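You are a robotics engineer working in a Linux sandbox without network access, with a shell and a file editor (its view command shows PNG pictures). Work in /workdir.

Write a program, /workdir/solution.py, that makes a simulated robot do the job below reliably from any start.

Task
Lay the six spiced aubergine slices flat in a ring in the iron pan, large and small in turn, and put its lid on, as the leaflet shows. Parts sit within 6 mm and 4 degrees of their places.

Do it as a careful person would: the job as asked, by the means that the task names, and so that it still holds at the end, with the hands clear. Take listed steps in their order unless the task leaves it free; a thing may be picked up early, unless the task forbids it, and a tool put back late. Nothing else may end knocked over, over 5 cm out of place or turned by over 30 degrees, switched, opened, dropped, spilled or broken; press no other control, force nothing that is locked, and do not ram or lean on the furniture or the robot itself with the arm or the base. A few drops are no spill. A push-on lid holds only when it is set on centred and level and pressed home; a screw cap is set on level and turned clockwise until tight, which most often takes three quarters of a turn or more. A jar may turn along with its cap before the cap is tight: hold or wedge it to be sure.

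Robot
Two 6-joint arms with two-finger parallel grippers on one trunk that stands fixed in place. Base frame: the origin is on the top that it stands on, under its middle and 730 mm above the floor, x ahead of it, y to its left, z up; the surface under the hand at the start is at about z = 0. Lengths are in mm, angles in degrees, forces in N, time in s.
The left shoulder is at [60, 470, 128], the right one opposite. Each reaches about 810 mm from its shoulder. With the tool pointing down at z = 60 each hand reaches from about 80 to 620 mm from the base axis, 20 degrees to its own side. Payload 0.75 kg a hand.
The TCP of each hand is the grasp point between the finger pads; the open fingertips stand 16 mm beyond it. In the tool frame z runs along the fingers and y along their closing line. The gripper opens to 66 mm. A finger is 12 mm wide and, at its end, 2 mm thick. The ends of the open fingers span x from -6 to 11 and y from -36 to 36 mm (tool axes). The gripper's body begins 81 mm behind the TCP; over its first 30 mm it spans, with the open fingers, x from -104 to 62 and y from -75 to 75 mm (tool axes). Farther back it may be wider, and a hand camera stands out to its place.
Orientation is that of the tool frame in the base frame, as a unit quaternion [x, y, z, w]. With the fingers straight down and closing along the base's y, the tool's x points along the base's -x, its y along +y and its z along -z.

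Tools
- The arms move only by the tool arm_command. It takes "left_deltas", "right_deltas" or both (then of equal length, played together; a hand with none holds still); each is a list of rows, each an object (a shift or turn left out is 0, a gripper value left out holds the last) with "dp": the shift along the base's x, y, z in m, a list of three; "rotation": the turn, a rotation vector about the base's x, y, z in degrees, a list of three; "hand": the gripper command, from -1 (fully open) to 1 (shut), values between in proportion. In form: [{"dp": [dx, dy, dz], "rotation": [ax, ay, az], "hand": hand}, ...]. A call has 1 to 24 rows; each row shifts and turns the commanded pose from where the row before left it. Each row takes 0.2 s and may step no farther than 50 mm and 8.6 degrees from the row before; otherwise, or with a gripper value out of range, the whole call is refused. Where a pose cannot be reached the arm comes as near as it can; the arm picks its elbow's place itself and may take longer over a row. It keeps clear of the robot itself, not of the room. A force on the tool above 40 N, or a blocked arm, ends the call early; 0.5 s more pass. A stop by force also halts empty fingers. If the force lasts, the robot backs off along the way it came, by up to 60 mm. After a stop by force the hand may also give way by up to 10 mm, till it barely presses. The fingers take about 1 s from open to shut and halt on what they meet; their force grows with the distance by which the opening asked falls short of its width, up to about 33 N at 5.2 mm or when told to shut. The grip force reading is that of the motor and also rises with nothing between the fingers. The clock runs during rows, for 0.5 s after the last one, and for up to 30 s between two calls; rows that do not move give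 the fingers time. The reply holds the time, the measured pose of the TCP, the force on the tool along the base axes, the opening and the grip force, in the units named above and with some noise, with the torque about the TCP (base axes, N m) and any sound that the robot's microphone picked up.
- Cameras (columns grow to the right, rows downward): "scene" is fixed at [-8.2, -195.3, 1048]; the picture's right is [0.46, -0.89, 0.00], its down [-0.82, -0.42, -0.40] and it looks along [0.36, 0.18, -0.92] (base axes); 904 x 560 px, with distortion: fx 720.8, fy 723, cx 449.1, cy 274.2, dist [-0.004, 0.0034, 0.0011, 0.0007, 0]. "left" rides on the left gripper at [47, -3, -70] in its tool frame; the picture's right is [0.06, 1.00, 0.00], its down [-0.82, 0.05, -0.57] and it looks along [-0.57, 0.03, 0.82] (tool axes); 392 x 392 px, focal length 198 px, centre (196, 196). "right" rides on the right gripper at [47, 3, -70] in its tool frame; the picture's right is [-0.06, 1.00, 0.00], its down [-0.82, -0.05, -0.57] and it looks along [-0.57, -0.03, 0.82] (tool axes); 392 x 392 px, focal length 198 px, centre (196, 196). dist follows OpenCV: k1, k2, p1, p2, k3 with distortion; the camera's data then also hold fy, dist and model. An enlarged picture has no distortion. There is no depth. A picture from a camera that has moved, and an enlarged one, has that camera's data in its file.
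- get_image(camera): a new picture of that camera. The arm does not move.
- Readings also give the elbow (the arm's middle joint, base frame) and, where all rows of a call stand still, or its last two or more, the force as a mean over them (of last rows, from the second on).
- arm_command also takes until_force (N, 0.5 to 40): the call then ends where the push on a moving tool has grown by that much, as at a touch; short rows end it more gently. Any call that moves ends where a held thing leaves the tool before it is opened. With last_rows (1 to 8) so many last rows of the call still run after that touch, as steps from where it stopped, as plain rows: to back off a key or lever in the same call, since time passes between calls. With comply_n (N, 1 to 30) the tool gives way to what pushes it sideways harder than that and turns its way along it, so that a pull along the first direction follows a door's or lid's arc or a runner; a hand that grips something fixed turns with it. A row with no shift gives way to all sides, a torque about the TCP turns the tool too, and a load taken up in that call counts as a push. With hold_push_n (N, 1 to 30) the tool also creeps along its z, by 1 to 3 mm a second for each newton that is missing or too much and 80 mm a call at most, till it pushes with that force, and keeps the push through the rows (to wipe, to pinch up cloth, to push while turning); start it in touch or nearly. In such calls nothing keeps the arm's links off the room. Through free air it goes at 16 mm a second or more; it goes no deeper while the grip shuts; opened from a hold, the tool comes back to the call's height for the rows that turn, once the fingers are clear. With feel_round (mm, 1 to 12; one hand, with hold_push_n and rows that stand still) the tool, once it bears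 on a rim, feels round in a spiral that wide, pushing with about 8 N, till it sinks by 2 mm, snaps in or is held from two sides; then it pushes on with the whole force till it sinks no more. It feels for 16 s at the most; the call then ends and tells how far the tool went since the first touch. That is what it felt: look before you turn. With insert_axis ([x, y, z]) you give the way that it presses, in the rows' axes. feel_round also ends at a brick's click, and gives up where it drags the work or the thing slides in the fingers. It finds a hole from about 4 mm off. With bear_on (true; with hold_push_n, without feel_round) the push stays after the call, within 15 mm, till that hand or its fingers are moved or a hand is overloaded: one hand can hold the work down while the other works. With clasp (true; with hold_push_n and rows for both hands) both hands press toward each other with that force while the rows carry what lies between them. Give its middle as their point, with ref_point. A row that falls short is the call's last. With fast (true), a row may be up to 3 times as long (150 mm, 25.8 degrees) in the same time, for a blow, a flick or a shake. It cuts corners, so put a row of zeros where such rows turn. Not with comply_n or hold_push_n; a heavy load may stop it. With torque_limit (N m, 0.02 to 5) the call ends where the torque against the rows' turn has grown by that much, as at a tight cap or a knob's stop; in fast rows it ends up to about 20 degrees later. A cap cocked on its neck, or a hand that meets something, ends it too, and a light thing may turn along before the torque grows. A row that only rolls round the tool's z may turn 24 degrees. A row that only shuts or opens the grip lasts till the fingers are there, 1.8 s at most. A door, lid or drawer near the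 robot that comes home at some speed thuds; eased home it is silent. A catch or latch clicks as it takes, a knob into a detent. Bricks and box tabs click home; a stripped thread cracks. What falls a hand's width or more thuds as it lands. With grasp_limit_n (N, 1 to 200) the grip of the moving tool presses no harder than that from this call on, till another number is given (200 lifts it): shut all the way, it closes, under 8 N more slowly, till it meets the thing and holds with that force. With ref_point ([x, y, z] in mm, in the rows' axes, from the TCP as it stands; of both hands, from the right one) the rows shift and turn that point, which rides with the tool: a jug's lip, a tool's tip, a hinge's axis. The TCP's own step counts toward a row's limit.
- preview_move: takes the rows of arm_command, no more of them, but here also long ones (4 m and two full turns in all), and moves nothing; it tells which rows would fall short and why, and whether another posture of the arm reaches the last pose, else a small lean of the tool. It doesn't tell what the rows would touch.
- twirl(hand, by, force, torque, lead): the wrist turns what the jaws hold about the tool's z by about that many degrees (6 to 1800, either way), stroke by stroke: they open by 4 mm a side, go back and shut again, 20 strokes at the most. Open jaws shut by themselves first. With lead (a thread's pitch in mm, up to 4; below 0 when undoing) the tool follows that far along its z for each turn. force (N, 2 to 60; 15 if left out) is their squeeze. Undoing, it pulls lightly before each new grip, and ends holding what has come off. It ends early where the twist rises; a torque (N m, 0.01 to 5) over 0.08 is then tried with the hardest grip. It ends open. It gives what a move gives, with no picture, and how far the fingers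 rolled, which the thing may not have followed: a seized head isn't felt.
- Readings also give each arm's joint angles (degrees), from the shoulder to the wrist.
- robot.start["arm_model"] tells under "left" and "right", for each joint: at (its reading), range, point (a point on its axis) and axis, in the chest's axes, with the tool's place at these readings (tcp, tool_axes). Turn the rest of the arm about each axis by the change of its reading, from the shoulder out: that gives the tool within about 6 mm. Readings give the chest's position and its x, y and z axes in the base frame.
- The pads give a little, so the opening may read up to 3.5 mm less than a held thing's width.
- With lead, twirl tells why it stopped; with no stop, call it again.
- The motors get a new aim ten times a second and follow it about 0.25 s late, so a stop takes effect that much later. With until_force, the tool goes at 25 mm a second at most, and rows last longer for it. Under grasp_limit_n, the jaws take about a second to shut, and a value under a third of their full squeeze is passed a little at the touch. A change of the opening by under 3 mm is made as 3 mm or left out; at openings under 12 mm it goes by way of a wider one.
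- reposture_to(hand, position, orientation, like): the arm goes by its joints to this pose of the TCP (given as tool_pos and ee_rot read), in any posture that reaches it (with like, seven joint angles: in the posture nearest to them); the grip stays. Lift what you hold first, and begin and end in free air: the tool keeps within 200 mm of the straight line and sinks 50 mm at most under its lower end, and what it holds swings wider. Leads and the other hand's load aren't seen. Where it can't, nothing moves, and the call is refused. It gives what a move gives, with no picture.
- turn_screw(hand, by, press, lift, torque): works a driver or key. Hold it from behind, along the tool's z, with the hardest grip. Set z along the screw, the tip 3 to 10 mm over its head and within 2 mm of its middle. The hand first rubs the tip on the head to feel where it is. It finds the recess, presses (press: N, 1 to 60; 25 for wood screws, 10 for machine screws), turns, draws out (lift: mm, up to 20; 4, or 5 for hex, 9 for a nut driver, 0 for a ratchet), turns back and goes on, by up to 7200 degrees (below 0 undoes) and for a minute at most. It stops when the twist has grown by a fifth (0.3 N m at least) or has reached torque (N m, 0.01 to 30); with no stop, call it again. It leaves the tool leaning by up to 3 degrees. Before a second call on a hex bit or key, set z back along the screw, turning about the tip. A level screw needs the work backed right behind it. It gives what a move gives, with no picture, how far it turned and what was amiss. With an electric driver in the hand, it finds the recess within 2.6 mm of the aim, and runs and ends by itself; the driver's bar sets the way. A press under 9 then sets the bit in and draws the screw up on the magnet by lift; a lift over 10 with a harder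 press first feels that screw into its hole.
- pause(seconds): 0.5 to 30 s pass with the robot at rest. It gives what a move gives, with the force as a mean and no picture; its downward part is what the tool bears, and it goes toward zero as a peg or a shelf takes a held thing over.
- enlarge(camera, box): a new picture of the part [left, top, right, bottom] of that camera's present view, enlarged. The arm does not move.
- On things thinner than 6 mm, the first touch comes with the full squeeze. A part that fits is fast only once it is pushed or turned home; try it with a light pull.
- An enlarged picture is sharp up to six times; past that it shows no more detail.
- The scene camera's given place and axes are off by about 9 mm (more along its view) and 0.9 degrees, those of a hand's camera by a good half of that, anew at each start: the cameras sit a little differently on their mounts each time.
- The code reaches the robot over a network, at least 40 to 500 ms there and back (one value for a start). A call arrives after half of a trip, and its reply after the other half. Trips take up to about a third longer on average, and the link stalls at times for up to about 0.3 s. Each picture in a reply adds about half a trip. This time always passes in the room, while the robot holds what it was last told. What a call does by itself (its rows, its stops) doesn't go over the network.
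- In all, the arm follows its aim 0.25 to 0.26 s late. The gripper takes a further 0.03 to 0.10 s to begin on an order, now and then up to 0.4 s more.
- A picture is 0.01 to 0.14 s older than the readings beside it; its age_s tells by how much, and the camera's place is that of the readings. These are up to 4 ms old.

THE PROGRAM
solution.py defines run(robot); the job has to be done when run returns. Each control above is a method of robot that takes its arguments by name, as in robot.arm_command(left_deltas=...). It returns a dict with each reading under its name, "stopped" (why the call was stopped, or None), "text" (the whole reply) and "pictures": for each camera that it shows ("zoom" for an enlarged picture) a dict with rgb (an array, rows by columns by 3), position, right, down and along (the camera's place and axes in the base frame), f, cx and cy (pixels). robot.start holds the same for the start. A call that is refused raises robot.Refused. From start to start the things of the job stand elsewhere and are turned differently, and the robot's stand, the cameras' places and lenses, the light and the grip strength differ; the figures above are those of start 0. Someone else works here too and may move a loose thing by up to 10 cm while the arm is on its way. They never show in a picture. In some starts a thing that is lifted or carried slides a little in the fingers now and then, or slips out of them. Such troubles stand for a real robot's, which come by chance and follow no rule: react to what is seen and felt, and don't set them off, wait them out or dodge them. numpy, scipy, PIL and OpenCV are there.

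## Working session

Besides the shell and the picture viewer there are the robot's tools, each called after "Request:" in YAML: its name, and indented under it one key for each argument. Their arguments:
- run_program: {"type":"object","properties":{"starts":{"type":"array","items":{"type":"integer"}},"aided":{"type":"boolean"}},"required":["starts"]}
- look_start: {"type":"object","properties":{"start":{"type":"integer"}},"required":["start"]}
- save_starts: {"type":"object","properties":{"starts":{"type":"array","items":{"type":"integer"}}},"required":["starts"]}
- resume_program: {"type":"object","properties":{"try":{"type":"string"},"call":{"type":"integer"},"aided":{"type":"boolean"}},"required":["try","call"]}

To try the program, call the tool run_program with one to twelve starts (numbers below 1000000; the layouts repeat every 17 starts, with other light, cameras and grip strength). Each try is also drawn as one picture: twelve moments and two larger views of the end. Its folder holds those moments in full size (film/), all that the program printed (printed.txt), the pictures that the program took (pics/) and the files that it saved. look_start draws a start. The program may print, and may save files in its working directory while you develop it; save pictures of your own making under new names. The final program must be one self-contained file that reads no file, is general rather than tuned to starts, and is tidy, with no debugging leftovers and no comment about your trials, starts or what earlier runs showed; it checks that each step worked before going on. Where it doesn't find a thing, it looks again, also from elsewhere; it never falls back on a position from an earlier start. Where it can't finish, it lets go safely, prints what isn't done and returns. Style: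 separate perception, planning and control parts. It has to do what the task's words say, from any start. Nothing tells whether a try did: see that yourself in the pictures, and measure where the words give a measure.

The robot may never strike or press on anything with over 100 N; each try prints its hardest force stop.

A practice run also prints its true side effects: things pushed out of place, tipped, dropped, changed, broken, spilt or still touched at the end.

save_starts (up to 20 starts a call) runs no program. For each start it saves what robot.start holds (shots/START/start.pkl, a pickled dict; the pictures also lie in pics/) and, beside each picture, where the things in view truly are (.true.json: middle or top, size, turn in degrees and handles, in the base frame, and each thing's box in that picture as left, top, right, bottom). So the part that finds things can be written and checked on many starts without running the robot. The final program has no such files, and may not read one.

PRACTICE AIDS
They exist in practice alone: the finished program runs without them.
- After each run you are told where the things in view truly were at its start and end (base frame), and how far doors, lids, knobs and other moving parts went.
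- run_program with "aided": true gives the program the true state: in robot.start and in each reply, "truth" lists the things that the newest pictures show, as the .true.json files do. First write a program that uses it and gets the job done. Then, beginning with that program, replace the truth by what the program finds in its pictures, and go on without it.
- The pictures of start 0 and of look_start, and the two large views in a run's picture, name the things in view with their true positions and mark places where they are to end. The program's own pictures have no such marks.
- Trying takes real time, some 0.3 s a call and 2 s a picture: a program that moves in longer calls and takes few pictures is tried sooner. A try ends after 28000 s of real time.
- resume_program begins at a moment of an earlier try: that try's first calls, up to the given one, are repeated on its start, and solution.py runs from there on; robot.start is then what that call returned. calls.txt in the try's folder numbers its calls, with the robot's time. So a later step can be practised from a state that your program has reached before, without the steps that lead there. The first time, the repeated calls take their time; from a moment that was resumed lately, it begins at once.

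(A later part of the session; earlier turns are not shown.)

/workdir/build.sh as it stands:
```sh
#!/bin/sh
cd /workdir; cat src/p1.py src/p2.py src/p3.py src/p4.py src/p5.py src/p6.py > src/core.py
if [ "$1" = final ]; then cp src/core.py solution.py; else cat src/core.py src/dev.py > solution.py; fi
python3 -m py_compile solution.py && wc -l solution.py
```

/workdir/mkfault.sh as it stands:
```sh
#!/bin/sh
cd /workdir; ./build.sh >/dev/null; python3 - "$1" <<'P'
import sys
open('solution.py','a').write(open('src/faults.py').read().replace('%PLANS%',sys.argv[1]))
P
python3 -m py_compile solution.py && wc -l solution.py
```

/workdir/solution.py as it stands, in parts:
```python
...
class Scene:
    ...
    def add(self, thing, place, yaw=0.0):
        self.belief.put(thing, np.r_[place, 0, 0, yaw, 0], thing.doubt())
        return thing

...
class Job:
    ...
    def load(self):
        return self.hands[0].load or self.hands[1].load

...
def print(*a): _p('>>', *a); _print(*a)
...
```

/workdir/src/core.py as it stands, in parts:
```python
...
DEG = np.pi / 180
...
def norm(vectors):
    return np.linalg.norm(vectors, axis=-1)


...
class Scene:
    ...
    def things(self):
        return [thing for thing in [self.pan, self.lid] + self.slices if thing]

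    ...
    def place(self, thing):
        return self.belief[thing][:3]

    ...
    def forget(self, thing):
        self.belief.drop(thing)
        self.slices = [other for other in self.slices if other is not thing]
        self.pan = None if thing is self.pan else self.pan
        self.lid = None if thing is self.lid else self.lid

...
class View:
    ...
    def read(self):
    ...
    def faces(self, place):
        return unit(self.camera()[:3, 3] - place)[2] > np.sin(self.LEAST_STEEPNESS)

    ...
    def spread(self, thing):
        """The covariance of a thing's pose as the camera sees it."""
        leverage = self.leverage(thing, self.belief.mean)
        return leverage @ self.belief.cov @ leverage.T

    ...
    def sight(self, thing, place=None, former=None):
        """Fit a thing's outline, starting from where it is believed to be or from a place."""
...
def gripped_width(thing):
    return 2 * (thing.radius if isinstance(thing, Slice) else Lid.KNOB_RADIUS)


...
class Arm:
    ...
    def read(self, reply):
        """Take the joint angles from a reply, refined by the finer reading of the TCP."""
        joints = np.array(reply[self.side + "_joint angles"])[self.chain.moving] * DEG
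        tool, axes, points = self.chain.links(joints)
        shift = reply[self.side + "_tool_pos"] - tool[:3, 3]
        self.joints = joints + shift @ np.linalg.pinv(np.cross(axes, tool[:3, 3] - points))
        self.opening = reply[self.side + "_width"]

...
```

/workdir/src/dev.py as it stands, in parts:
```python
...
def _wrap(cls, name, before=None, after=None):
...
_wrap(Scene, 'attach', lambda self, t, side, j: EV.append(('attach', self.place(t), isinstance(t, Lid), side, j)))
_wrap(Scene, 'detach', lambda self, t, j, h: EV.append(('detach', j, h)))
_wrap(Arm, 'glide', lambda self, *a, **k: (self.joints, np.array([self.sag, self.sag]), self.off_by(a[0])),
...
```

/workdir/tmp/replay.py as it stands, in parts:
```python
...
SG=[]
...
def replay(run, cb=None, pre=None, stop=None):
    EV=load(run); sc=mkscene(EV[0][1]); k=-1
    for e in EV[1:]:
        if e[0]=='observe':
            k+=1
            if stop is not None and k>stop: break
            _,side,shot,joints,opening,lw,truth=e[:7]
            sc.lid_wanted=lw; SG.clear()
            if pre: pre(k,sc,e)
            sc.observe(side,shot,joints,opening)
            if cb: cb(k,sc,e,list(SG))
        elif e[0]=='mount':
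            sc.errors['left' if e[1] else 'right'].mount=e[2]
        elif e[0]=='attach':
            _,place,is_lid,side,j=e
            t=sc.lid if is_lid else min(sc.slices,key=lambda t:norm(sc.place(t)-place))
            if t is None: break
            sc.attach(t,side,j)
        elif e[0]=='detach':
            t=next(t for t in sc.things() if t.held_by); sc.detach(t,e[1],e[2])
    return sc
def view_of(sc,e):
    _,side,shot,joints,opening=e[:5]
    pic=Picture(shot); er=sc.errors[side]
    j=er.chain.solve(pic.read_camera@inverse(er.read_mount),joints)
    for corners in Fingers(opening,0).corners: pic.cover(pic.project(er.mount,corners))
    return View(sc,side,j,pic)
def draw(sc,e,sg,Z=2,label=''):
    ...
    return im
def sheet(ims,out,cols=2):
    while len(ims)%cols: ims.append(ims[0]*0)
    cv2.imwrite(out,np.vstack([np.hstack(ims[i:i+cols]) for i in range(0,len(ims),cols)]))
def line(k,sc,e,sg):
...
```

```bash
cd /workdir; ./mkfault.sh "{('lay','Lid',0):('drop',(0.2,0.97))}"; echo "Job.MOST_TROUBLES = 3; Job.MOST_STEPS = 14" >> solution.py; cd tmp; python3 - <<'E'
import pickle,numpy as np
for r in (0,4,7,1,8,5):
    EV=pickle.load(open(f'../runs/020_start{r}/ev.pkl','rb')); O=[e for e in EV if e[0]=='observe']
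    seen=set()
    for k,e in enumerate(O):
        for t in e[6]:
            if 'spiced' in t['name'] and (t.get('tilt',0)>5 or 27<t['centre'][2]<46):
                key=(tuple(t['centre']),t['tilt'])
                if key not in seen: seen.add(key); print(r,k,t)
E
grep -v '    move' ../runs/020_start4/dev.txt | sed -n '/drop Slice 0.96/,+22p' | cut -c1-220
```

```text
1833 solution.py
0 32 {'name': 'small spiced slice', 'centre': [322.0, 103.0, 37.0], 'size': [44.0, 43.0, 18.0], 'yaw': -163.0, 'tilt': 90, 'foot_top_z': [11.0, 63.0]}
4 7 {'name': 'large spiced slice', 'centre': [357.0, -63.0, 43.0], 'size': [55.0, 55.0, 18.0], 'yaw': 25.0, 'tilt': 1, 'foot_top_z': [34.0, 52.0]}
4 11 {'name': 'large spiced slice', 'centre': [292.0, 249.0, 34.0], 'size': [55.0, 55.0, 18.0], 'yaw': -85.0, 'tilt': 20, 'foot_top_z': [13.0, 56.0]}
4 32 {'name': 'small spiced slice', 'centre': [310.0, 32.0, 43.0], 'size': [44.0, 43.0, 18.0], 'yaw': -126.0, 'tilt': 0, 'foot_top_z': [34.0, 52.0]}
7 12 {'name': 'large spiced slice', 'centre': [281.0, 325.0, 34.0], 'size': [55.0, 55.0, 18.0], 'yaw': -85.0, 'tilt': 19, 'foot_top_z': [13.0, 55.0]}
7 33 {'name': 'small spiced slice', 'centre': [281.0, 198.0, 33.0], 'size': [44.0, 43.0, 18.0], 'yaw': 40.0, 'tilt': 90, 'foot_top_z': [12.0, 55.0]}
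1 32 {'name': 'small spiced slice', 'centre': [248.0, 139.0, 21.0], 'size': [44.0, 43.0, 18.0], 'yaw': 101.0, 'tilt': 180, 'foot_top_z': [12.0, 30.0]}
1 37 {'name': 'small spiced slice', 'centre': [294.0, -21.0, 89.0], 'size': [44.0, 43.0, 18.0], 'yaw': 106.0, 'tilt': 180, 'foot_top_z': [80.0, 98.0]}
1 38 {'name': 'small spiced slice', 'centre': [293.0, -22.0, 51.0], 'size': [44.0, 43.0, 18.0], 'yaw': 106.0, 'tilt': 180, 'foot_top_z': [41.0, 60.0]}
1 39 {'name': 'small spiced slice', 'centre': [293.0, -21.0, 25.0], 'size': [44.0, 43.0, 18.0], 'yaw': 106.0, 'tilt': 180, 'foot_top_z': [16.0, 34.0]}
8 11 {'name': 'large spiced slice', 'centre': [408.0, 197.0, 30.0], 'size': [55.0, 55.0, 18.0], 'yaw': -155.0, 'tilt': 11, 'foot_top_z': [15.0, 46.0]}
8 32 {'name': 'small spiced slice', 'centre': [342.0, 170.0, 30.0], 'size': [44.0, 43.0, 18.0], 'yaw': -112.0, 'tilt': 152, 'foot_top_z': [9.0, 52.0]}
8 42 {'name': 'small spiced slice', 'centre': [332.0, 79.0, 91.0], 'size': [44.0, 43.0, 18.0], 'yaw': -2.0, 'tilt': 179, 'foot_top_z': [82.0, 101.0]}
8 43 {'name': 'small spiced slice', 'centre': [334.0, 81.0, 52.0], 'size': [44.0, 43.0, 18.0], 'yaw': -1.0, 'tilt': 179, 'foot_top_z': [42.0, 61.0]}
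8 44 {'name': 'small spiced slice', 'centre': [334.0, 81.0, 25.0], 'size': [44.0, 43.0, 18.0], 'yaw': -1.0, 'tilt': 180, 'foot_top_z': [16.0, 34.0]}
5 11 {'name': 'large spiced slice', 'centre': [356.0, 154.0, 44.0], 'size': [55.0, 55.0, 18.0], 'yaw': 5.0, 'tilt': 59, 'foot_top_z': [9.0, 79.0]}
5 22 {'name': 'large spiced slice', 'centre': [277.0, 47.0, 100.0], 'size': [55.0, 55.0, 18.0], 'yaw': 41.0, 'tilt': 68, 'foot_top_z': [61.0, 139.0]}
5 23 {'name': 'large spiced slice', 'centre': [279.0, 47.0, 57.0], 'size': [55.0, 55.0, 18.0], 'yaw': 41.0, 'tilt': 67, 'foot_top_z': [18.0, 95.0]}
5 32 {'name': 'small spiced slice', 'centre': [403.0, 160.0, 28.0], 'size': [44.0, 43.0, 18.0], 'yaw': 89.0, 'tilt': 21, 'foot_top_z': [12.0, 44.0]}
5 37 {'name': 'small spiced slice', 'centre': [403.0, 159.0, 28.0], 'size': [44.0, 43.0, 18.0], 'yaw': 89.0, 'tilt': 21, 'foot_top_z': [12.0, 44.0]}
>> FAULT drop Slice 0.96
  EST [1.2, 1.2, 0.8, 1.1, 62.8, 63.8] pan [348.4   5.8 -89.6]
>> Trouble: fake slip
  pic 32 t=233 l [313.   69.4 223.3] d [-1.7 -0.4 -0.1] n=5 Pan:0.78/0.93 lar:1.00/1.00 lar:1.00/1.00 sma:1.00/1.00 lar:1.00/0.75
  pic 33 t=236 l [351.9  49.7 160.4] d [ 0.5 -0.1 -0. ] n=5 Pan:0.67/0.91 lar:1.00/1.00 lar:1.00/1.00 sma:1.00/1.00 lar:1.00/0.85
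  pic 34 t=241 l [310.7  30.4 158.1] d [-0.4 -0.6 -0.6] n=5 Pan:0.67/0.90 lar:0.65/1.00 lar:1.00/1.00 sma:1.00/1.00 lar:1.00/0.75
  pic 35 t=245 l [292.4 325.6 228. ] d [ 0.2  0.7 -0.3] n=5 Pan:0.27/0.84 sma:1.00/1.00
  pic 36 t=247 l [270.  348.  232.7] d [0.1 0.2 0.1] n=5 Pan:0.26/0.89
  pic 37 t=249 l [372.6 263.8 222.1] d [-0.2 -0.1  0.6] n=5 Pan:0.13/0.79 sma:0.65/1.00 sma:0.78/0.97
  pic 38 t=252 l [220.9 196.9 231.6] d [-1.   1.1  0.3] n=5 Pan:0.88/0.97 lar:1.00/1.00 lar:1.00/1.00 sma:1.00/1.00 sma:1.00/1.00 sma:1.00/0.97
  pic 39 t=256 l [381.  418.  223.9] d [ 1.2 -0.1 -0. ] n=5 
  pic 40 t=261 l [314.3  92.6 221.7] d [-0.1 -0.2  0.5] n=5 Pan:0.79/0.95 lar:1.00/1.00 lar:1.00/1.00 sma:1.00/1.00 lar:1.00/0.93
  pic 41 t=263 l [200.1  99.2 224. ] d [-1.1  0.8 -0.4] n=5 Pan:0.66/0.98 lar:1.00/1.00 sma:0.60/1.00 sma:0.50/1.00 sma:1.00/1.00
  pic 42 t=266 l [304.6  -6.7 200.9] d [ 1.1 -1.1  0.4] n=5 Pan:0.53/0.91 lar:1.00/1.00 lar:1.00/1.00 sma:1.00/1.00 lar:0.65/0.96
  pic 43 t=271 l [277.5 482.3 224.4] d [-0.2  0.5 -0.1] n=5 
TAKE lar [295.7  38.8  40.4  30.2   3.1   0.    0.3] lean 9 cost 0.0
  pic 44 t=278 l [297.2  30.4 116.1] d [-0.8  0.4  0.1] n=5 Pan:0.56/0.93 lar:1.00/1.00 lar:0.42/1.00 sma:1.00/1.00 sma:1.00/1.00
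  width 63.0
  EST [1.5, 0.9, 99.0, 1.6, 63.1, 65.2] pan [348.3   5.5 -89.6]
>> Trouble: it is no longer there
  pic 45 t=282 l [317.2  70.3 224. ] d [ 0.6 -0.3  0.2] n=5 Pan:0.78/0.91 lar:1.00/1.00 lar:1.00/1.00 sma:1.00/1.00 lar:1.00/0.93
  pic 46 t=285 l [351.3  48.8 161.1] d [ 0.5 -0.1 -0.1] n=5 Pan:0.65/0.91 lar:1.00/1.00 lar:1.00/1.00 sma:1.00/1.00 lar:1.00/0.90
  pic 47 t=290 l [309.9  31.1 158.8] d [-0.5 -0.2 -0.3] n=5 Pan:0.68/0.90 lar:0.68/1.00 lar:1.00/1.00 sma:1.00/1.00
```

Request:
run_program:
  starts: [0,1,4,7,8,9]
  aided: true

```text
start 0: the program ran to its end; ended at 389 s after 208 calls; force stops 0; side effects: none; picture: runs/021_start0/film.png
truly, at the start (base frame, mm): iron pan middle [343.0, 22.0, 37.0], turned -88.0 degrees; large spiced slice middle [242.0, 316.0, 25.0], turned -88.0 degrees; small spiced slice middle [244.0, 233.0, 25.0], turned -18.0 degrees; large spiced slice middle [332.0, 235.0, 25.0], turned 52.0 degrees; small spiced slice middle [418.0, 322.0, 25.0], turned 122.0 degrees; large spiced slice middle [420.0, 237.0, 25.0], turned -168.0 degrees; small spiced slice middle [330.0, 319.0, 25.0], turned -98.0 degrees; domed pan lid middle [349.0, -279.0, 43.0], turned -162.0 degrees; slice tray middle [331.0, 277.0, 18.0], turned -88.0 degrees; red towel middle [271.0, 478.0, 25.0], its own corners [[364.0, 406.0, 1.0], [257.0, 498.0, 1.0], [221.0, 412.0, 1.0], [352.0, 522.0, 1.0]], 21% lying open; white styling board middle [339.0, 2.0, 6.0], turned -88.0 degrees
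truly, at the end (base frame, mm): iron pan middle [343.0, 22.0, 37.0], turned -88.0 degrees; large spiced slice middle [397.0, 57.0, 25.0], turned -155.0 degrees; small spiced slice middle [400.0, -5.0, 25.0], turned -62.0 degrees; large spiced slice middle [345.0, -42.0, 25.0], turned 30.0 degrees; small spiced slice middle [340.0, 85.0, 25.0], turned 126.0 degrees; large spiced slice middle [288.0, 55.0, 25.0], turned 143.0 degrees; small spiced slice middle [289.0, -11.0, 25.0], turned -125.0 degrees; domed pan lid middle [342.0, 20.0, 87.0], turned -135.0 degrees; red towel middle [271.0, 478.0, 25.0], its own corners [[364.0, 406.0, 1.0], [257.0, 498.0, 1.0], [221.0, 412.0, 1.0], [352.0, 522.0, 1.0]], 21% lying open; slice tray middle [331.0, 277.0, 18.0], turned -88.0 degrees
FAULT drop Lid 0.31
Trouble: fake slip
Done.
TRUE [0.2 1.1 3.3 3.1 1.2 1. ] (array([-1., -2.,  0.]), 0)
takes 8 warn 0   EST [0.5, 2.4, 2.4, 3.6, 1.4, 0.1] pan [347.7  22.  -88.6] lid [-1.2 -1.8 -0.1] [0. 0.]

start 1: the program ran to its end; ended at 336 s after 202 calls; force stops 0; side effects: none; picture: runs/021_start1/film.png
truly, at the start (base frame, mm): iron pan middle [347.0, 11.0, 37.0], turned -89.0 degrees; large spiced slice middle [250.0, 306.0, 25.0], turned -89.0 degrees; small spiced slice middle [251.0, 222.0, 25.0], turned -19.0 degrees; large spiced slice middle [339.0, 224.0, 25.0], turned 51.0 degrees; small spiced slice middle [425.0, 309.0, 25.0], turned 121.0 degrees; large spiced slice middle [427.0, 225.0, 25.0], turned -169.0 degrees; small spiced slice middle [338.0, 307.0, 25.0], turned -99.0 degrees; domed pan lid middle [255.0, -269.0, 43.0], turned -7.0 degrees; red towel middle [271.0, 478.0, 25.0], its own corners [[364.0, 406.0, 1.0],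 [257.0, 498.0, 1.0], [221.0, 412.0, 1.0], [352.0, 522.0, 1.0]], 21% lying open; slice tray middle [338.0, 265.0, 18.0], turned -89.0 degrees
truly, at the end (base frame, mm): iron pan middle [347.0, 11.0, 37.0], turned -89.0 degrees; large spiced slice middle [403.0, 43.0, 25.0], turned -39.0 degrees; small spiced slice middle [293.0, -22.0, 25.0], turned -22.0 degrees; large spiced slice middle [348.0, -54.0, 25.0], turned 31.0 degrees; small spiced slice middle [345.0, 75.0, 25.0], turned 106.0 degrees; large spiced slice middle [291.0, 42.0, 25.0], turned -162.0 degrees; small spiced slice middle [405.0, -21.0, 25.0], turned -163.0 degrees; domed pan lid middle [345.0, 10.0, 87.0], turned 4.0 degrees; red towel middle [271.0, 478.0, 25.0], its own corners [[364.0, 406.0, 1.0], [257.0, 498.0, 1.0], [221.0, 412.0, 1.0], [352.0, 522.0, 1.0]], 21% lying open; slice tray middle [338.0, 265.0, 18.0], turned -89.0 degrees; white styling board middle [343.0, -9.0, 6.0], turned -89.0 degrees
FAULT drop Lid 0.24
Trouble: fake slip
Done.
TRUE [1.  1.5 0.  2.2 0.9 0.9] (array([-2., -1.,  0.]), 0)
takes 8 warn 0   EST [0.6, 0.7, 1.1, 2.2, 1.9, 0.2] pan [349.5  14.2 -88.7] lid [-2.2 -0.1 -0.1] [-0. -0.]

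start 4: the program ran to its end; ended at 403 s after 253 calls; force stops 0; side effects: none; picture: runs/021_start4/film.png
truly, at the start (base frame, mm): iron pan middle [356.0, 0.0, 37.0], turned -90.0 degrees; large spiced slice middle [263.0, 297.0, 25.0], turned -90.0 degrees; small spiced slice middle [263.0, 213.0, 25.0], turned -20.0 degrees; large spiced slice middle [351.0, 213.0, 25.0], turned 50.0 degrees; small spiced slice middle [439.0, 297.0, 25.0], turned 120.0 degrees; large spiced slice middle [439.0, 213.0, 25.0], turned -170.0 degrees; small spiced slice middle [351.0, 297.0, 25.0], turned -100.0 degrees; domed pan lid middle [387.0, -355.0, 43.0], turned -91.0 degrees; slice tray middle [351.0, 255.0, 18.0], turned -90.0 degrees; red towel middle [271.0, 478.0, 25.0], its own corners [[364.0, 406.0, 1.0], [257.0, 498.0, 1.0], [221.0, 412.0, 1.0], [352.0, 522.0, 1.0]], 21% lying open; white styling board middle [351.0, -20.0, 6.0], turned -90.0 degrees
truly, at the end (base frame, mm): iron pan middle [356.0, 0.0, 37.0], turned -90.0 degrees; large spiced slice middle [411.0, 30.0, 25.0], turned -51.0 degrees; small spiced slice middle [300.0, -31.0, 25.0], turned -33.0 degrees; large spiced slice middle [357.0, -65.0, 25.0], turned 30.0 degrees; small spiced slice middle [355.0, 65.0, 25.0], turned 125.0 degrees; large spiced slice middle [301.0, 32.0, 25.0], turned 137.0 degrees; small spiced slice middle [411.0, -31.0, 25.0], turned -165.0 degrees; domed pan lid middle [354.0, -1.0, 87.0], turned -57.0 degrees; slice tray middle [351.0, 255.0, 18.0], turned -90.0 degrees; white styling board middle [351.0, -20.0, 6.0], turned -90.0 degrees
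FAULT drop Lid 0.51
Trouble: fake slip
Trouble: it is no longer there
Done.
TRUE [1.4 2.  0.4 1.1 1.4 1.2] (array([-2., -1.,  0.]), 0)
takes 10 warn 0   EST [1.5, 0.8, 0.3, 1.6, 2.1, 1.5] pan [347.9   4.3 -89.2] lid [-2.1 -0.3 -0. ] [-0.  0.]

start 7: the program ran to its end; ended at 348 s after 208 calls; force stops 0; side effects: none; picture: runs/021_start7/film.png
truly, at the start (base frame, mm): iron pan middle [343.0, 70.0, 37.0], turned -91.0 degrees; large spiced slice middle [257.0, 368.0, 25.0], turned -91.0 degrees; small spiced slice middle [255.0, 284.0, 25.0], turned -21.0 degrees; large spiced slice middle [343.0, 283.0, 25.0], turned 49.0 degrees; small spiced slice middle [433.0, 365.0, 25.0], turned 119.0 degrees; large spiced slice middle [431.0, 281.0, 25.0], turned -171.0 degrees; small spiced slice middle [345.0, 366.0, 25.0], turned -101.0 degrees; domed pan lid middle [274.0, -248.0, 43.0], turned -55.0 degrees; slice tray middle [344.0, 325.0, 18.0], turned -91.0 degrees; red towel middle [271.0, 528.0, 25.0], its own corners [[364.0, 456.0, 1.0], [257.0, 548.0, 1.0], [221.0, 462.0, 1.0], [352.0, 572.0, 1.0]], 21% lying open
truly, at the end (base frame, mm): iron pan middle [343.0, 70.0, 37.0], turned -91.0 degrees; large spiced slice middle [399.0, 102.0, 25.0], turned -59.0 degrees; small spiced slice middle [288.0, 38.0, 25.0], turned -36.0 degrees; large spiced slice middle [344.0, 5.0, 25.0], turned 9.0 degrees; small spiced slice middle [344.0, 137.0, 25.0], turned 129.0 degrees; large spiced slice middle [288.0, 104.0, 25.0], turned 142.0 degrees; small spiced slice middle [400.0, 36.0, 25.0], turned 177.0 degrees; domed pan lid middle [345.0, 68.0, 87.0], turned -41.0 degrees; slice tray middle [344.0, 325.0, 18.0], turned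 -91.0 degrees; red towel middle [271.0, 528.0, 25.0], its own corners [[364.0, 456.0, 1.0], [257.0, 548.0, 1.0], [221.0, 462.0, 1.0], [352.0, 572.0, 1.0]], 21% lying open; white styling board middle [338.0, 50.0, 6.0], turned -91.0 degrees
FAULT drop Lid 0.61
Trouble: fake slip
Done.
TRUE [2.3 1.  1.  2.4 3.  1.4] (array([ 2., -2.,  0.]), 0)
takes 8 warn 0   EST [1.5, 2.4, 2.4, 2.3, 4.1, 0.5] pan [353.2  64.8 -92.5] lid [ 1.4 -0.7 -0.1] [0. 0.]

start 8: the program ran to its end; ended at 428 s after 236 calls; force stops 0; side effects: none; picture: runs/021_start8/film.png
truly, at the start (base frame, mm): iron pan middle [337.0, 17.0, 37.0], turned -89.0 degrees; large spiced slice middle [237.0, 311.0, 25.0], turned -89.0 degrees; small spiced slice middle [239.0, 227.0, 25.0], turned -19.0 degrees; large spiced slice middle [327.0, 230.0, 25.0], turned 51.0 degrees; small spiced slice middle [412.0, 316.0, 25.0], turned 121.0 degrees; large spiced slice middle [414.0, 232.0, 25.0], turned -169.0 degrees; small spiced slice middle [325.0, 313.0, 25.0], turned -99.0 degrees; domed pan lid middle [361.0, -282.0, 43.0], turned -107.0 degrees; slice tray middle [326.0, 272.0, 18.0], turned -89.0 degrees; red towel middle [271.0, 478.0, 25.0], its own corners [[364.0, 406.0, 1.0], [257.0, 498.0, 1.0], [221.0, 412.0, 1.0], [352.0, 522.0, 1.0]], 21% lying open
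truly, at the end (base frame, mm): iron pan middle [337.0, 17.0, 37.0], turned -89.0 degrees; large spiced slice middle [282.0, 48.0, 25.0], turned -100.0 degrees; small spiced slice middle [395.0, -13.0, 25.0], turned -64.0 degrees; large spiced slice middle [338.0, -46.0, 25.0], turned 32.0 degrees; small spiced slice middle [281.0, -14.0, 25.0], turned 91.0 degrees; large spiced slice middle [392.0, 50.0, 25.0], turned -126.0 degrees; small spiced slice middle [334.0, 81.0, 25.0], turned -67.0 degrees; domed pan lid middle [347.0, -134.0, 74.0], turned -91.0 degrees; red towel middle [271.0, 478.0, 25.0], its own corners [[364.0, 406.0, 1.0], [257.0, 498.0, 1.0], [221.0, 412.0, 1.0], [352.0, 522.0, 1.0]], 21% lying open; slice tray middle [326.0, 272.0, 18.0], turned -89.0 degrees; white styling board middle [333.0, -3.0, 6.0], turned -89.0 degrees
FAULT drop Lid 0.84
Trouble: fake slip
Trouble: it is no longer there
Trouble: it is no longer there
Trouble: it is no longer there
Not done: the lid
TRUE [1.  0.1 1.  2.3 1.9 2.3] (array([  10., -151.,  -13.]), 16)
takes 10 warn 0   EST [1.4, 1.3, 1.5, 2.2, 2.3, 3.3] pan [328.7  13.7 -87.9]

start 9: the program ran to its end; ended at 478 s after 259 calls; force stops 0; side effects: none; picture: runs/021_start9/film.png
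truly, at the start (base frame, mm): iron pan middle [347.0, -27.0, 37.0], turned -91.0 degrees; large spiced slice middle [260.0, 271.0, 25.0], turned -91.0 degrees; small spiced slice middle [259.0, 188.0, 25.0], turned -21.0 degrees; large spiced slice middle [347.0, 186.0, 25.0], turned 49.0 degrees; small spiced slice middle [436.0, 268.0, 25.0], turned 119.0 degrees; large spiced slice middle [434.0, 184.0, 25.0], turned -171.0 degrees; small spiced slice middle [348.0, 270.0, 25.0], turned -101.0 degrees; domed pan lid middle [285.0, -342.0, 43.0], turned -87.0 degrees; white styling board middle [342.0, -47.0, 6.0], turned -91.0 degrees; slice tray middle [347.0, 228.0, 18.0], turned -91.0 degrees; red towel middle [271.0, 428.0, 25.0], its own corners [[364.0, 356.0, 1.0], [257.0, 448.0, 1.0], [221.0, 362.0, 1.0], [352.0, 472.0, 1.0]], 21% lying open; pan leaflet middle [646.0, -70.0, 133.0], turned -90.0 degrees
truly, at the end (base frame, mm): iron pan middle [347.0, -27.0, 37.0], turned -91.0 degrees; large spiced slice middle [292.0, 6.0, 25.0], turned -101.0 degrees; small spiced slice middle [292.0, -58.0, 25.0], turned -38.0 degrees; large spiced slice middle [404.0, 4.0, 25.0], turned 84.0 degrees; small spiced slice middle [349.0, 36.0, 25.0], turned 111.0 degrees; large spiced slice middle [347.0, -91.0, 25.0], turned 164.0 degrees; small spiced slice middle [402.0, -62.0, 25.0], turned -162.0 degrees; domed pan lid middle [348.0, -29.0, 87.0], turned -56.0 degrees; red towel middle [271.0, 428.0, 25.0], its own corners [[364.0, 356.0, 1.0], [257.0, 448.0, 1.0], [221.0, 362.0, 1.0], [352.0, 472.0, 1.0]], 21% lying open; slice tray middle [347.0, 228.0, 18.0], turned -91.0 degrees; white styling board middle [342.0, -47.0, 6.0], turned -91.0 degrees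; pan leaflet middle [646.0, -70.0, 133.0], turned -90.0 degrees
FAULT drop Lid 0.53
Trouble: fake slip
Trouble: stopped in row 7 (right hand): the held thing left the tool; the commanded pose is now the measured one
Trouble: it is no longer there
Done.
TRUE [1.1 1.  0.1 2.  1.3 1. ] (array([ 1., -2.,  0.]), 0)
takes 10 warn 1   EST [2.0, 2.0, 1.2, 1.9, 0.7, 0.9] pan [342.1 -24.1 -89.8] lid [ 0.7 -0.9  0. ] [-0.  0.]
```

```bash
cd /workdir; for r in 8 4 9; do echo == $r; grep -v '    move' runs/021_start$r/dev.txt | sed -n '/FAULT drop/,$p' | grep -v EST | sed -E 's/(lar|sma):[0-9.]+\/[0-9.]+ ?//g' | cut -c1-170 | head -34; done; cd tmp; python3 - <<'E'
import pickle,numpy as np
for r in (0,1,4,7,8,9):
    EV=pickle.load(open(f'../runs/021_start{r}/ev.pkl','rb')); O=[e for e in EV if e[0]=='observe']
    seen=set()
    for k,e in enumerate(O):
        for t in e[6]:
            if 'lid' in t['name']:
                key=(tuple(t['centre']),t['tilt'])
                if key not in seen: seen.add(key); print(r,k,t['centre'],t['tilt'],end=' | ')
    print()
E
```

```text
== 8
>> FAULT drop Lid 0.84
>> Trouble: fake slip
  pic 44 t=292 r [295.5 -44.  211.6] d [-0.8  0.9  1.7] n=6 Pan:0.74/0.87 
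  pic 45 t=295 r [295.   -9.2 146.6] d [ 0.7 -0.2 -0.5] n=6 Pan:0.65/0.88 
  pic 46 t=300 r [328.3 -24.8 147.3] d [-0.2 -0.6 -0.4] n=6 Pan:0.68/0.86 
  pic 47 t=305 r [ 295.9 -317.   214.9] d [0.  0.3 0.4] n=5 
  pic 48 t=308 r [ 271.3 -340.7  219.5] d [-0.3  0.7  0.4] n=5 Pan:0.14/0.83
  pic 49 t=310 r [ 377.6 -256.7  210.9] d [ 0.5 -1.3 -1. ] n=5 
  pic 50 t=314 r [ 201.9 -222.8  215.8] d [1.7 5.6 4.4] n=6 Pan:0.77/0.91 
  pic 51 t=318 r [ 386.3 -413.1  208.3] d [-0.3 -1.  -0.6] n=6 
  pic 52 t=323 r [315.4 -83.6 210.1] d [ 0.5 -0.4  0.4] n=6 Lid:0.73/0.93 Pan:0.68/0.89 
  pic 53 t=326 r [ 294.4 -153.8  213.4] d [-0.3 -0.1  0.8] n=6 Pan:0.59/0.96 
  pic 54 t=330 r [ 325.7 -179.5  211.9] d [-0.2 -0.9 -0.1] n=6 Lid:0.86/0.89 Pan:0.35/1.00 
TAKE Lid [ 338.5 -131.1   50.8   16.2    1.5   -0.     0.1] lean 9 cost 0.2
  pic 55 t=337 r [ 343.  -143.9  169.4] d [ 1.2 -0.1 -0.7] n=6 Pan:0.45/0.94 
  width 59.0
>> Trouble: it is no longer there
  pic 56 t=343 r [296.5 -43.2 208.9] d [-0.8  0.8 -0.2] n=6 Pan:0.73/0.89 
  pic 57 t=346 r [297.9  -7.2 147.4] d [ 0.2 -0.  -0.6] n=6 Pan:0.65/0.88 
  pic 58 t=351 r [330.2 -22.8 148.5] d [-0.1 -0.1 -0.3] n=6 Pan:0.68/0.85 
  pic 59 t=356 r [ 294.8 -317.8  215. ] d [-0.2 -0.1  0.4] n=5 
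  pic 60 t=358 r [ 272.2 -340.9  219.1] d [-0.1  0.  -0. ] n=5 Pan:0.15/0.83
  pic 61 t=361 r [ 379.9 -258.6  207.4] d [ 0.3 -0.7 -0.4] n=5 
  pic 62 t=364 r [ 196.3 -225.8  219.2] d [-0.4  2.   1.8] n=6 Pan:0.79/0.91 
  pic 63 t=368 r [ 387.5 -413.3  208.2] d [ 0.  -0.7 -0.4] n=6 
  pic 64 t=372 r [317.4 -84.4 207.2] d [ 0.2 -0.2  0.1] n=6 Lid:0.73/0.90 Pan:0.68/0.89 
  pic 65 t=376 r [ 295.9 -153.7  214.8] d [-0.2 -0.3  0.6] n=6 Lid:0.88/0.89 Pan:0.61/0.91 
TAKE Lid [ 339.6 -130.7   50.5   16.3    1.4   -0.     0.1] lean 9 cost 0.2
  pic 66 t=380 r [ 342.1 -144.5  166.2] d [ 0.9 -0.5 -0.6] n=6 Pan:0.45/0.97 
  width 59.0
>> Trouble: it is no longer there
  pic 67 t=386 r [298.1 -42.  211.1] d [-0.8  0.8 -0.1] n=6 Pan:0.73/0.88 
  pic 68 t=389 r [298.   -7.  148.9] d [ 0.4 -0.1 -0.3] n=6 Pan:0.65/0.89 
  pic 69 t=394 r [329.2 -23.4 145.4] d [-0.5  0.2 -0.5] n=6 Pan:0.68/0.85 
== 4
>> FAULT drop Lid 0.51
>> Trouble: fake slip
  pic 49 t=314 r [313.9 -55.  213.9] d [-1.5  1.4  1.8] n=6 Pan:0.77/0.98 
  pic 50 t=317 r [316.5 -19.8 150.5] d [-0.2  0.4 -0.8] n=6 Pan:0.64/0.94 
  pic 51 t=321 r [355.3 -38.4 152.2] d [ 1.1 -1.1 -0. ] n=6 Pan:0.67/0.89 
  pic 52 t=326 r [ 297.4 -321.9  221.2] d [-1.1 -0.8  1. ] n=6 Pan:0.18/0.92
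  pic 53 t=328 r [ 273.6 -348.4  222.5] d [0.2 0.2 0. ] n=6 Lid:0.83/0.99 Pan:0.14/0.97
  pic 54 t=330 r [ 322.8 -281.6  181.4] d [ 0.1  0.4 -0.8] n=6 Lid:0.88/0.93 
TAKE Lid [ 374.2 -267.3   18.8   -0.3    0.2   -0.    -0. ] lean 9 cost 0.0
  pic 55 t=335 r [ 378.5 -266.2  137.6] d [ 0.7 -0.5 -0.8] n=6 Lid:0.66/0.95
  pic 56 t=337 r [ 376.8 -264.4  100.6] d [0.  0.1 0.3] n=6 
  width 59.1
>> Trouble: it is no longer there
  pic 57 t=343 r [316.9 -56.3 214.1] d [-0.8  0.8  1.5] n=6 Pan:0.77/0.98 
  pic 58 t=346 r [317.6 -20.6 151.7] d [-0.2  0.3 -0.6] n=6 Pan:0.65/0.95 
  pic 59 t=351 r [355.7 -37.8 151.1] d [ 1.  -0.9  0.1] n=6 Pan:0.67/0.89 
  pic 60 t=355 r [ 296.6 -322.9  220.5] d [-0.8 -0.8  0.3] n=6 Lid:0.86/0.76 Pan:0.18/0.92
  pic 61 t=358 r [ 362.2 -244.9  181.4] d [ 1.   1.4 -1.5] n=6 Lid:0.83/0.72 
TAKE Lid [ 412.3 -231.3   21.4    0.9   -2.4    0.    -0.1] lean 9 cost 0.0
  pic 62 t=362 r [ 412.4 -232.7  138.8] d [-0.4 -0.3  1. ] n=6 Lid:0.62/0.90 
  pic 63 t=365 r [ 415.1 -231.5  101. ] d [ 0.4 -0.1 -0.1] n=6 Lid:0.53/0.92
  width 39.5
  pic 64 t=379 r [347.2   6.3 135.8] d [-1.  -0.7 -1. ] n=6 Pan:0.29/0.89 held [10.  -0.4 47.7] [ 0.1 -1.1]
  pic 65 t=383 r [348.5   6.7 129.5] d [ 0.1  0.1 -0.1] n=6 Pan:0.25/0.98 held [10.  -0.4 47.7] [ 0.1 -1.1]
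  pic 66 t=394 r [307.3 -29.3 228.5] d [-1.  -0.4  2.3] n=6 Lid:0.84/0.88 Pan:0.80/0.95 
  pic 67 t=398 r [350.1 -50.4 228.8] d [ 1.  -0.9 -0.1] n=6 Lid:0.83/0.83 Pan:0.73/0.79 
>> Done.
== 9
>> FAULT drop Lid 0.53
>> Trouble: fake slip
  pic 44 t=326 r [310.8 -85.6 211.9] d [-0.6  2.3  0.5] n=6 Pan:0.75/0.93 
  pic 45 t=330 r [307.7 -49.8 150.2] d [ 0.4  0.4 -0.8] n=6 Pan:0.64/0.89 
  pic 46 t=335 r [345.6 -67.9 151. ] d [-0.  -1.3  0.2] n=6 Pan:0.66/0.89 
  pic 47 t=339 r [ 296.8 -325.8  220.7] d [-0.3 -1.2  0.9] n=6 Lid:0.82/0.99 Pan:0.22/0.96
  pic 48 t=342 r [ 245.7 -277.6  207.2] d [1.2 2.4 0.3] n=6 Lid:0.87/0.97 Pan:0.21/0.94 
TAKE Lid [ 293.5 -258.    40.1   10.7   -2.     0.    -0.1] lean 0 cost 0.1
  pic 49 t=348 r [ 293.7 -265.   154.7] d [-0.  -0.7 -0.2] n=6 Lid:0.66/0.93 Pan:0.36/0.83 
  pic 50 t=350 r [ 294.5 -265.8  117.4] d [ 0.2 -0.2 -0.7] n=6 Lid:0.59/0.82
  width 39.4
  !! 195 stopped in row 7 (right hand): the held thing left the tool; the commanded pose is now the measured one
>> Trouble: stopped in row 7 (right hand): the held thing left the tool; the commanded pose is now the measured one
  pic 51 t=370 r [309.9 -86.1 222.7] d [-0.8  0.8  1.3] n=6 Pan:0.77/0.86 
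  pic 52 t=374 r [310.3 -50.6 155. ] d [ 0.5  0.6 -0.6] n=6 Pan:0.65/0.92 
  pic 53 t=379 r [348.4 -66.4 151.2] d [-0.1 -1.1 -0.1] n=6 Pan:0.66/0.83 
  pic 54 t=383 r [ 297.1 -325.3  223.3] d [ 0.2 -0.9  0.9] n=6 Pan:0.22/0.81
  pic 55 t=386 r [ 272.1 -349.1  223. ] d [ 0.3  0.2 -0. ] n=6 Pan:0.20/0.86
  pic 56 t=389 r [ 377.4 -262.9  209.6] d [-0.1  1.  -1.8] n=6 Lid:0.55/0.88 Pan:0.10/0.71 
  pic 57 t=392 r [ 255.8 -224.6  218.3] d [-0.   0.1  1.6] n=6 Lid:0.89/0.95 Pan:0.56/0.95 
TAKE Lid [ 300.2 -199.4   47.7   14.3   -3.1    0.    -0. ] lean 0 cost 0.1
  pic 58 t=397 r [ 299.9 -213.1  160.5] d [-0.1 -0.9 -0.3] n=6 Lid:0.66/0.92 Pan:0.49/0.94 
  pic 59 t=400 r [ 298.8 -209.3  127.8] d [-0.2  0.1  0.2] n=6 Pan:0.35/0.83 
  width 59.0
>> Trouble: it is no longer there
  pic 60 t=406 r [311.8 -81.7 210.6] d [ 0.4  1.2 -0.2] n=6 Pan:0.76/0.90 
  pic 61 t=410 r [310.7 -50.7 148.8] d [ 0.4  0.6 -0.8] n=6 Pan:0.64/0.92 
  pic 62 t=415 r [348.8 -66.8 152.6] d [-0.4 -0.8  0.4] n=6 Pan:0.66/0.83 
  pic 63 t=419 r [ 297.8 -324.3  223.1] d [ 0.3 -0.9  0.6] n=6 Pan:0.22/0.85
  pic 64 t=422 r [ 273.3 -348.5  224.2] d [ 0.3  0.1 -0. ] n=6 Pan:0.21/0.86
  pic 65 t=425 r [ 375.5 -263.7  209.9] d [ 0.1  0.9 -1.3] n=6 Lid:0.57/0.89 Pan:0.09/0.77 
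  pic 66 t=428 r [ 255.9 -228.   216.3] d [-0.6 -0.3  0.9] n=6 Lid:0.88/0.97 Pan:0.55/0.96 
TAKE Lid [ 300.7 -199.3   47.5   14.3   -3.1    0.    -0. ] lean 0 cost 0.1
  pic 67 t=433 r [ 300.1 -210.1  161.4] d [-0.2 -0.6 -0.3] n=6 Lid:0.65/0.94 Pan:0.50/0.93 
0 0 [349.0, -279.0, 43.0] 0 | 0 44 [346.0, -272.0, 43.0] 0 | 0 51 [342.0, 19.0, 108.0] 0 | 0 52 [343.0, 20.0, 106.0] 1 | 0 53 [342.0, 20.0, 87.0] 0 | 
1 0 [255.0, -269.0, 43.0] 0 | 1 44 [254.0, -259.0, 43.0] 0 | 1 51 [350.0, 8.0, 105.0] 1 | 1 52 [347.0, 11.0, 108.0] 1 | 1 53 [345.0, 10.0, 87.0] 0 | 
4 0 [387.0, -355.0, 43.0] 0 | 4 49 [378.0, -270.0, 43.0] 0 | 4 56 [416.0, -236.0, 43.0] 0 | 4 64 [353.0, -1.0, 112.0] 1 | 4 65 [355.0, 0.0, 106.0] 0 | 4 66 [354.0, -1.0, 87.0] 0 | 
7 0 [274.0, -248.0, 43.0] 0 | 7 45 [290.0, -165.0, 43.0] 0 | 7 54 [343.0, 69.0, 104.0] 1 | 7 55 [343.0, 68.0, 102.0] 1 | 7 56 [345.0, 68.0, 87.0] 0 | 
8 0 [361.0, -282.0, 43.0] 0 | 8 44 [347.0, -134.0, 74.0] 16 | 
9 0 [285.0, -342.0, 43.0] 0 | 9 44 [294.0, -263.0, 64.0] 11 | 9 51 [301.0, -207.0, 71.0] 15 | 9 69 [346.0, -25.0, 105.0] 0 | 9 70 [346.0, -28.0, 106.0] 1 | 9 71 [348.0, -29.0, 87.0] 0 | 
```

```bash
cd /workdir; python3 tmp/replay.py tmp/a.png 021_start8:44,53,54,55 021_start9:58,59 && python3 -c "
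import cv2; im=cv2.imread('tmp/a.png'); h=im.shape[0]//3; w=im.shape[1]//2
t=[im[r*h:(r+1)*h,c*w:(c+1)*w] for r in range(3) for c in range(2)]
import numpy as np; cv2.imwrite('tmp/a.png',cv2.resize(np.vstack([np.hstack(t[:3]),np.hstack(t[3:])]),None,fx=.8,fy=.8,interpolation=cv2.INTER_AREA))"
```

```text
pic 44 r [295.4 -44.1 212.1] n=6 Pan:0.66/0.83 lar:0.85/1.00 sma:1.00/1.00 sma:1.00/0.75 lar:1.00/1.00 lar:1.00/1.00 held [ 8.6 -0.2 47.9] [0.  0.1]
pic 53 r [ 294.4 -153.7  213.8] n=6 Pan:0.69/0.88 lar:1.00/1.00 sma:0.75/0.93 sma:1.00/0.72 lar:0.75/1.00 held [ 8.6 -0.2 47.9] [0.  0.1]
pic 54 r [ 326.3 -178.6  211.3] n=6 Pan:0.41/0.84 lar:0.72/0.72 sma:1.00/1.00 sma:1.00/1.00 sma:0.62/0.88 lar:1.00/1.00 held [ 8.6 -0.2 47.9] [0.  0.1]
pic 55 r [ 343.3 -143.7  169.6] n=6 Pan:0.59/0.80 lar:1.00/0.70 sma:1.00/1.00 sma:1.00/1.00 sma:1.00/0.80 lar:1.00/1.00 held [ 8.6 -0.2 47.9] [0.  0.1]
pic 58 r [ 300.1 -212.8  160.9] n=6 Pan:0.62/0.82 lar:0.55/1.00 lar:0.45/1.00 lar:0.45/1.00 held [ 57.9 -68.3  52.7] [-0.3  0.3]
pic 59 r [ 299.5 -208.8  127.7] n=5 Pan:0.55/0.74 lar:0.57/1.00 sma:0.35/0.71 held [ 57.9 -68.3  52.7] [-0.3  0.3]
```

```bash
cd /workdir; python3 - <<'E'
s=open('tmp/replay.py').read()
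s=s.replace('''            sc.lid_wanted=lw; SG.clear()
''','''            sc.lid_wanted=lw; SG.clear()
            for t in sc.things():
                if t.held_by==side and abs(opening-gripped_width(t))>5: sc.forget(t)
''')
s=s.replace('''        elif e[0]=='mount':''','''        elif e[0]=='forget':
            c=[t for t in sc.things() if type(t).__name__==e[1]]
            if c:
                t=min(c,key=lambda t:norm(sc.place(t)-e[2]))
                if norm(sc.place(t)-e[2])<10: sc.forget(t)
        elif e[0]=='mount':''')
s=s.replace("def sheet(ims,out,cols=2):","def sheet(ims,out,cols=None):\n    cols=cols or (2 if len(ims)<5 else 3)")
s=s.replace("cv2.imwrite(out,np.vstack([np.hstack(ims[i:i+cols]) for i in range(0,len(ims),cols)]))","im=np.vstack([np.hstack(ims[i:i+cols]) for i in range(0,len(ims),cols)]); f=min(1,1800/im.shape[1]); cv2.imwrite(out,cv2.resize(im,None,fx=f,fy=f,interpolation=cv2.INTER_AREA))")
open('tmp/replay.py','w').write(s)
s=open('src/dev.py').read()
s=s.replace("_wrap(Scene, 'detach'","_wrap(Scene, 'observe', lambda *a: _S.update(obs=True), lambda *a: _S.update(obs=False))\n_wrap(Scene, 'forget', lambda self, t: (not _S.get('obs')) and t in self.belief.index and EV.append(('forget', type(t).__name__, self.place(t))))\n_wrap(Scene, 'detach'")
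open('src/dev.py','w').write(s)
E
python3 tmp/replay.py tmp/a.png 021_start8:44,53,54,55 021_start9:58,59
```

```text
pic 44 r [295.5 -44.1 211.9] n=6 Pan:0.73/0.88 lar:0.85/1.00 sma:1.00/1.00 sma:1.00/0.75 lar:1.00/1.00 lar:1.00/1.00
pic 53 r [ 294.5 -153.6  213.5] n=6 Pan:0.60/0.95 lar:1.00/1.00 sma:0.53/1.00 sma:0.57/1.00 lar:0.75/1.00
pic 54 r [ 325.8 -179.4  212. ] n=6 Lid:0.86/0.88 Pan:0.35/1.00 lar:0.40/0.94 sma:1.00/1.00 sma:0.85/1.00 sma:0.42/1.00 lar:1.00/1.00 lar:0.53/1.00
pic 55 r [ 343.2 -143.8  169.5] n=6 Pan:0.45/0.94 lar:0.57/1.00 sma:0.70/1.00 sma:1.00/1.00 sma:0.57/1.00 lar:1.00/1.00
pic 58 r [ 299.9 -213.1  160.6] n=6 Lid:0.66/0.91 Pan:0.49/0.94 lar:0.55/1.00 lar:0.60/1.00 lar:0.40/1.00
pic 59 r [ 298.8 -209.4  127.9] n=6 Pan:0.35/0.83 lar:0.53/1.00
```

View /workdir/tmp/a.png

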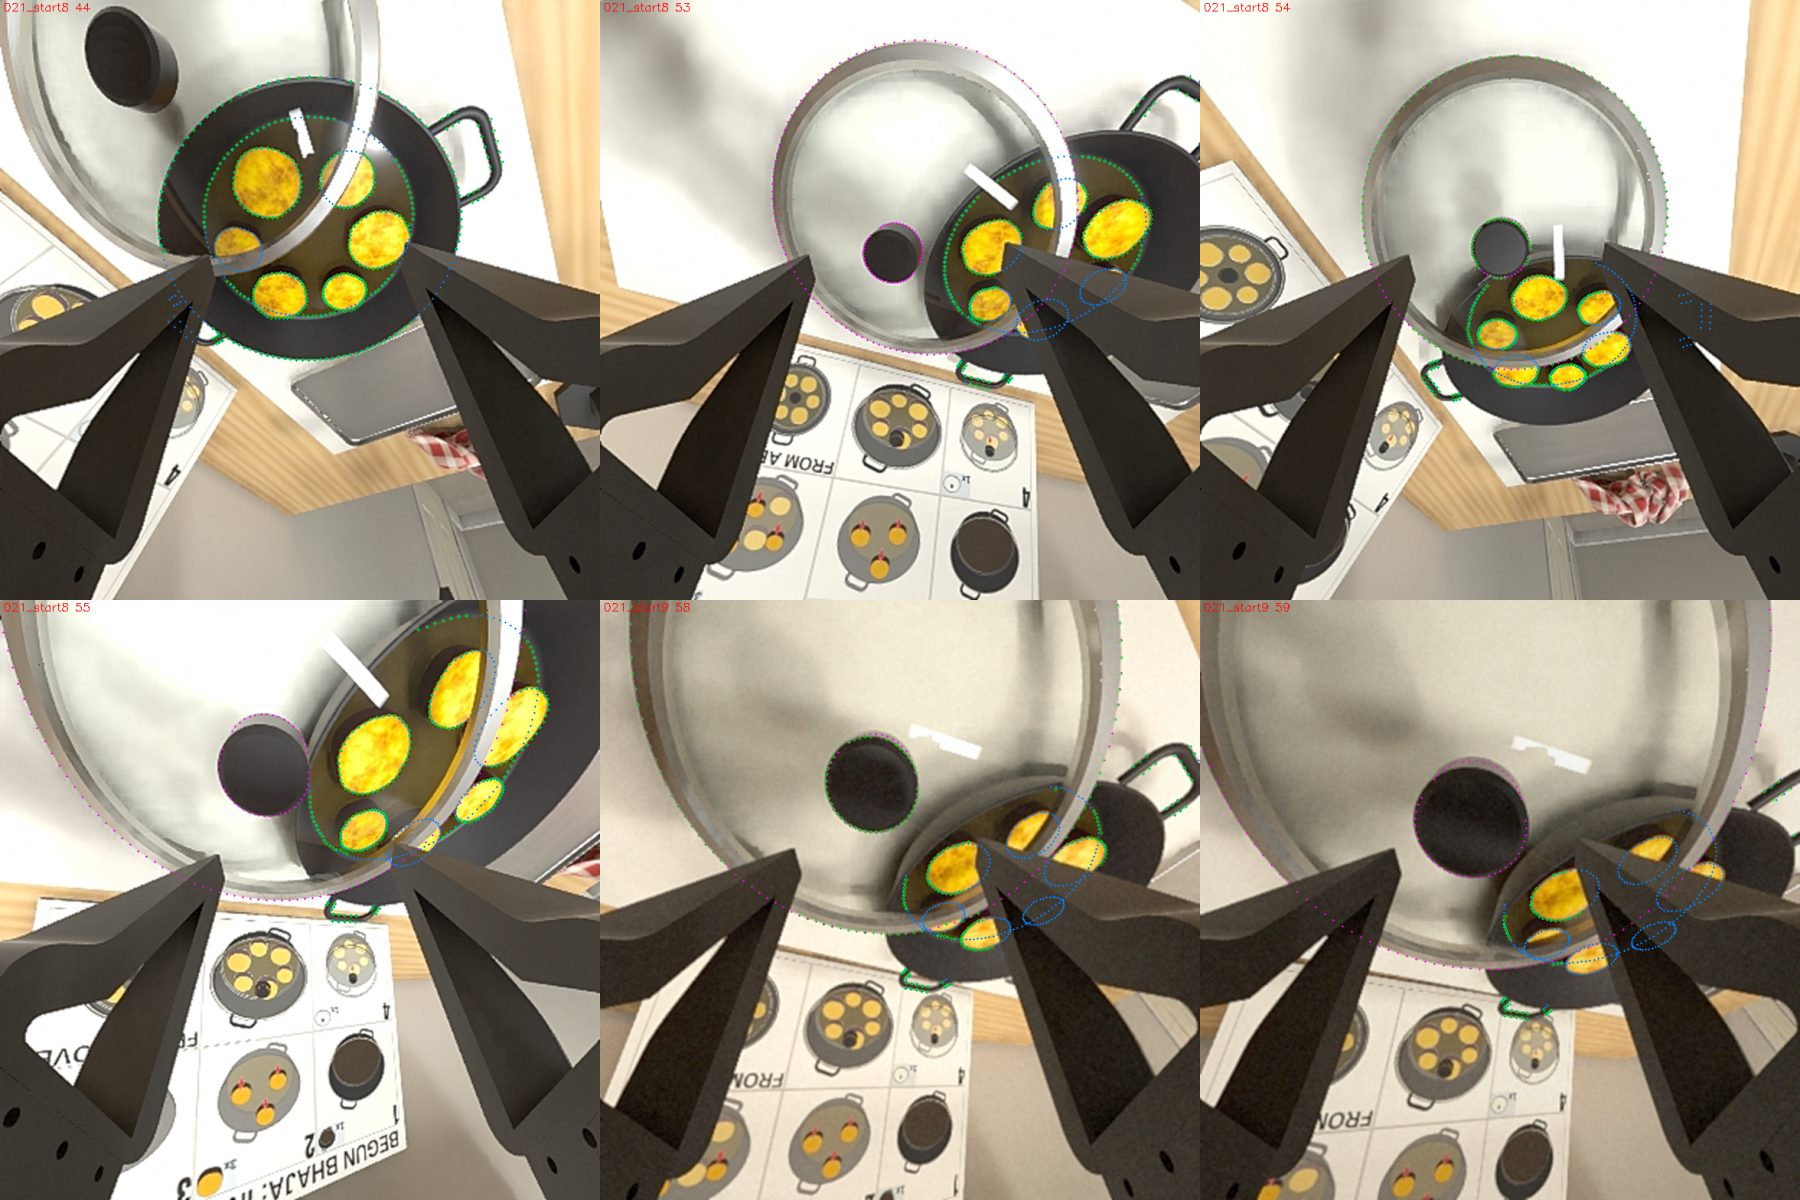

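```bash
cd /workdir/tmp; cat > dbg.py <<'E'
from replay import *
ims=[]
for run,ks in (('021_start8',(53,55)),('021_start9',(59,))):
    def pre(k,sc,e):
        if k in ks:
            v=view_of(sc,e); s=v.sight(sc.lid); print(k,s.seen,s.match,sc.belief[sc.lid]/[1,1,1,DEG,DEG,DEG,1],s.params/[1,1,1,DEG,DEG,DEG,1],np.sqrt(np.diag(v.spread(sc.lid)))/[1,1,1,DEG,DEG,DEG,1],v.faces(sc.place(sc.lid)),sc.lid.on_pan)
            ims.append(draw(sc,e,[s]))
    replay(run,pre=pre,stop=max(ks))
sheet(ims,'a.png',3)
E
python3 dbg.py
```

```text
53 0.875 0.9523809523809523 [ 338.  -131.2   50.6   16.2    1.4   -0.     0.1] [ 338.7 -130.6   50.    16.5    1.3   -0.1    0.2] [0.4 0.3 0.6 0.2 0.2 0.3 0.1] True False
55 0.6607142857142857 0.4774774774774775 [ 338.6 -131.1   50.9   16.2    1.5   -0.     0.1] [ 339.2 -129.5   52.7   17.5    0.7   -0.9   -0.2] [0.6 0.5 0.4 0.1 0.2 0.3 0.1] True False
59 0.5892857142857143 0.6868686868686869 [ 300.5 -199.6   47.9   14.2   -3.1    0.    -0.1] [ 301.1 -199.3   48.4   14.1   -2.9    0.2   -0.2] [0.3 0.3 0.3 0.1 0.1 0.2 0.1] True False
```

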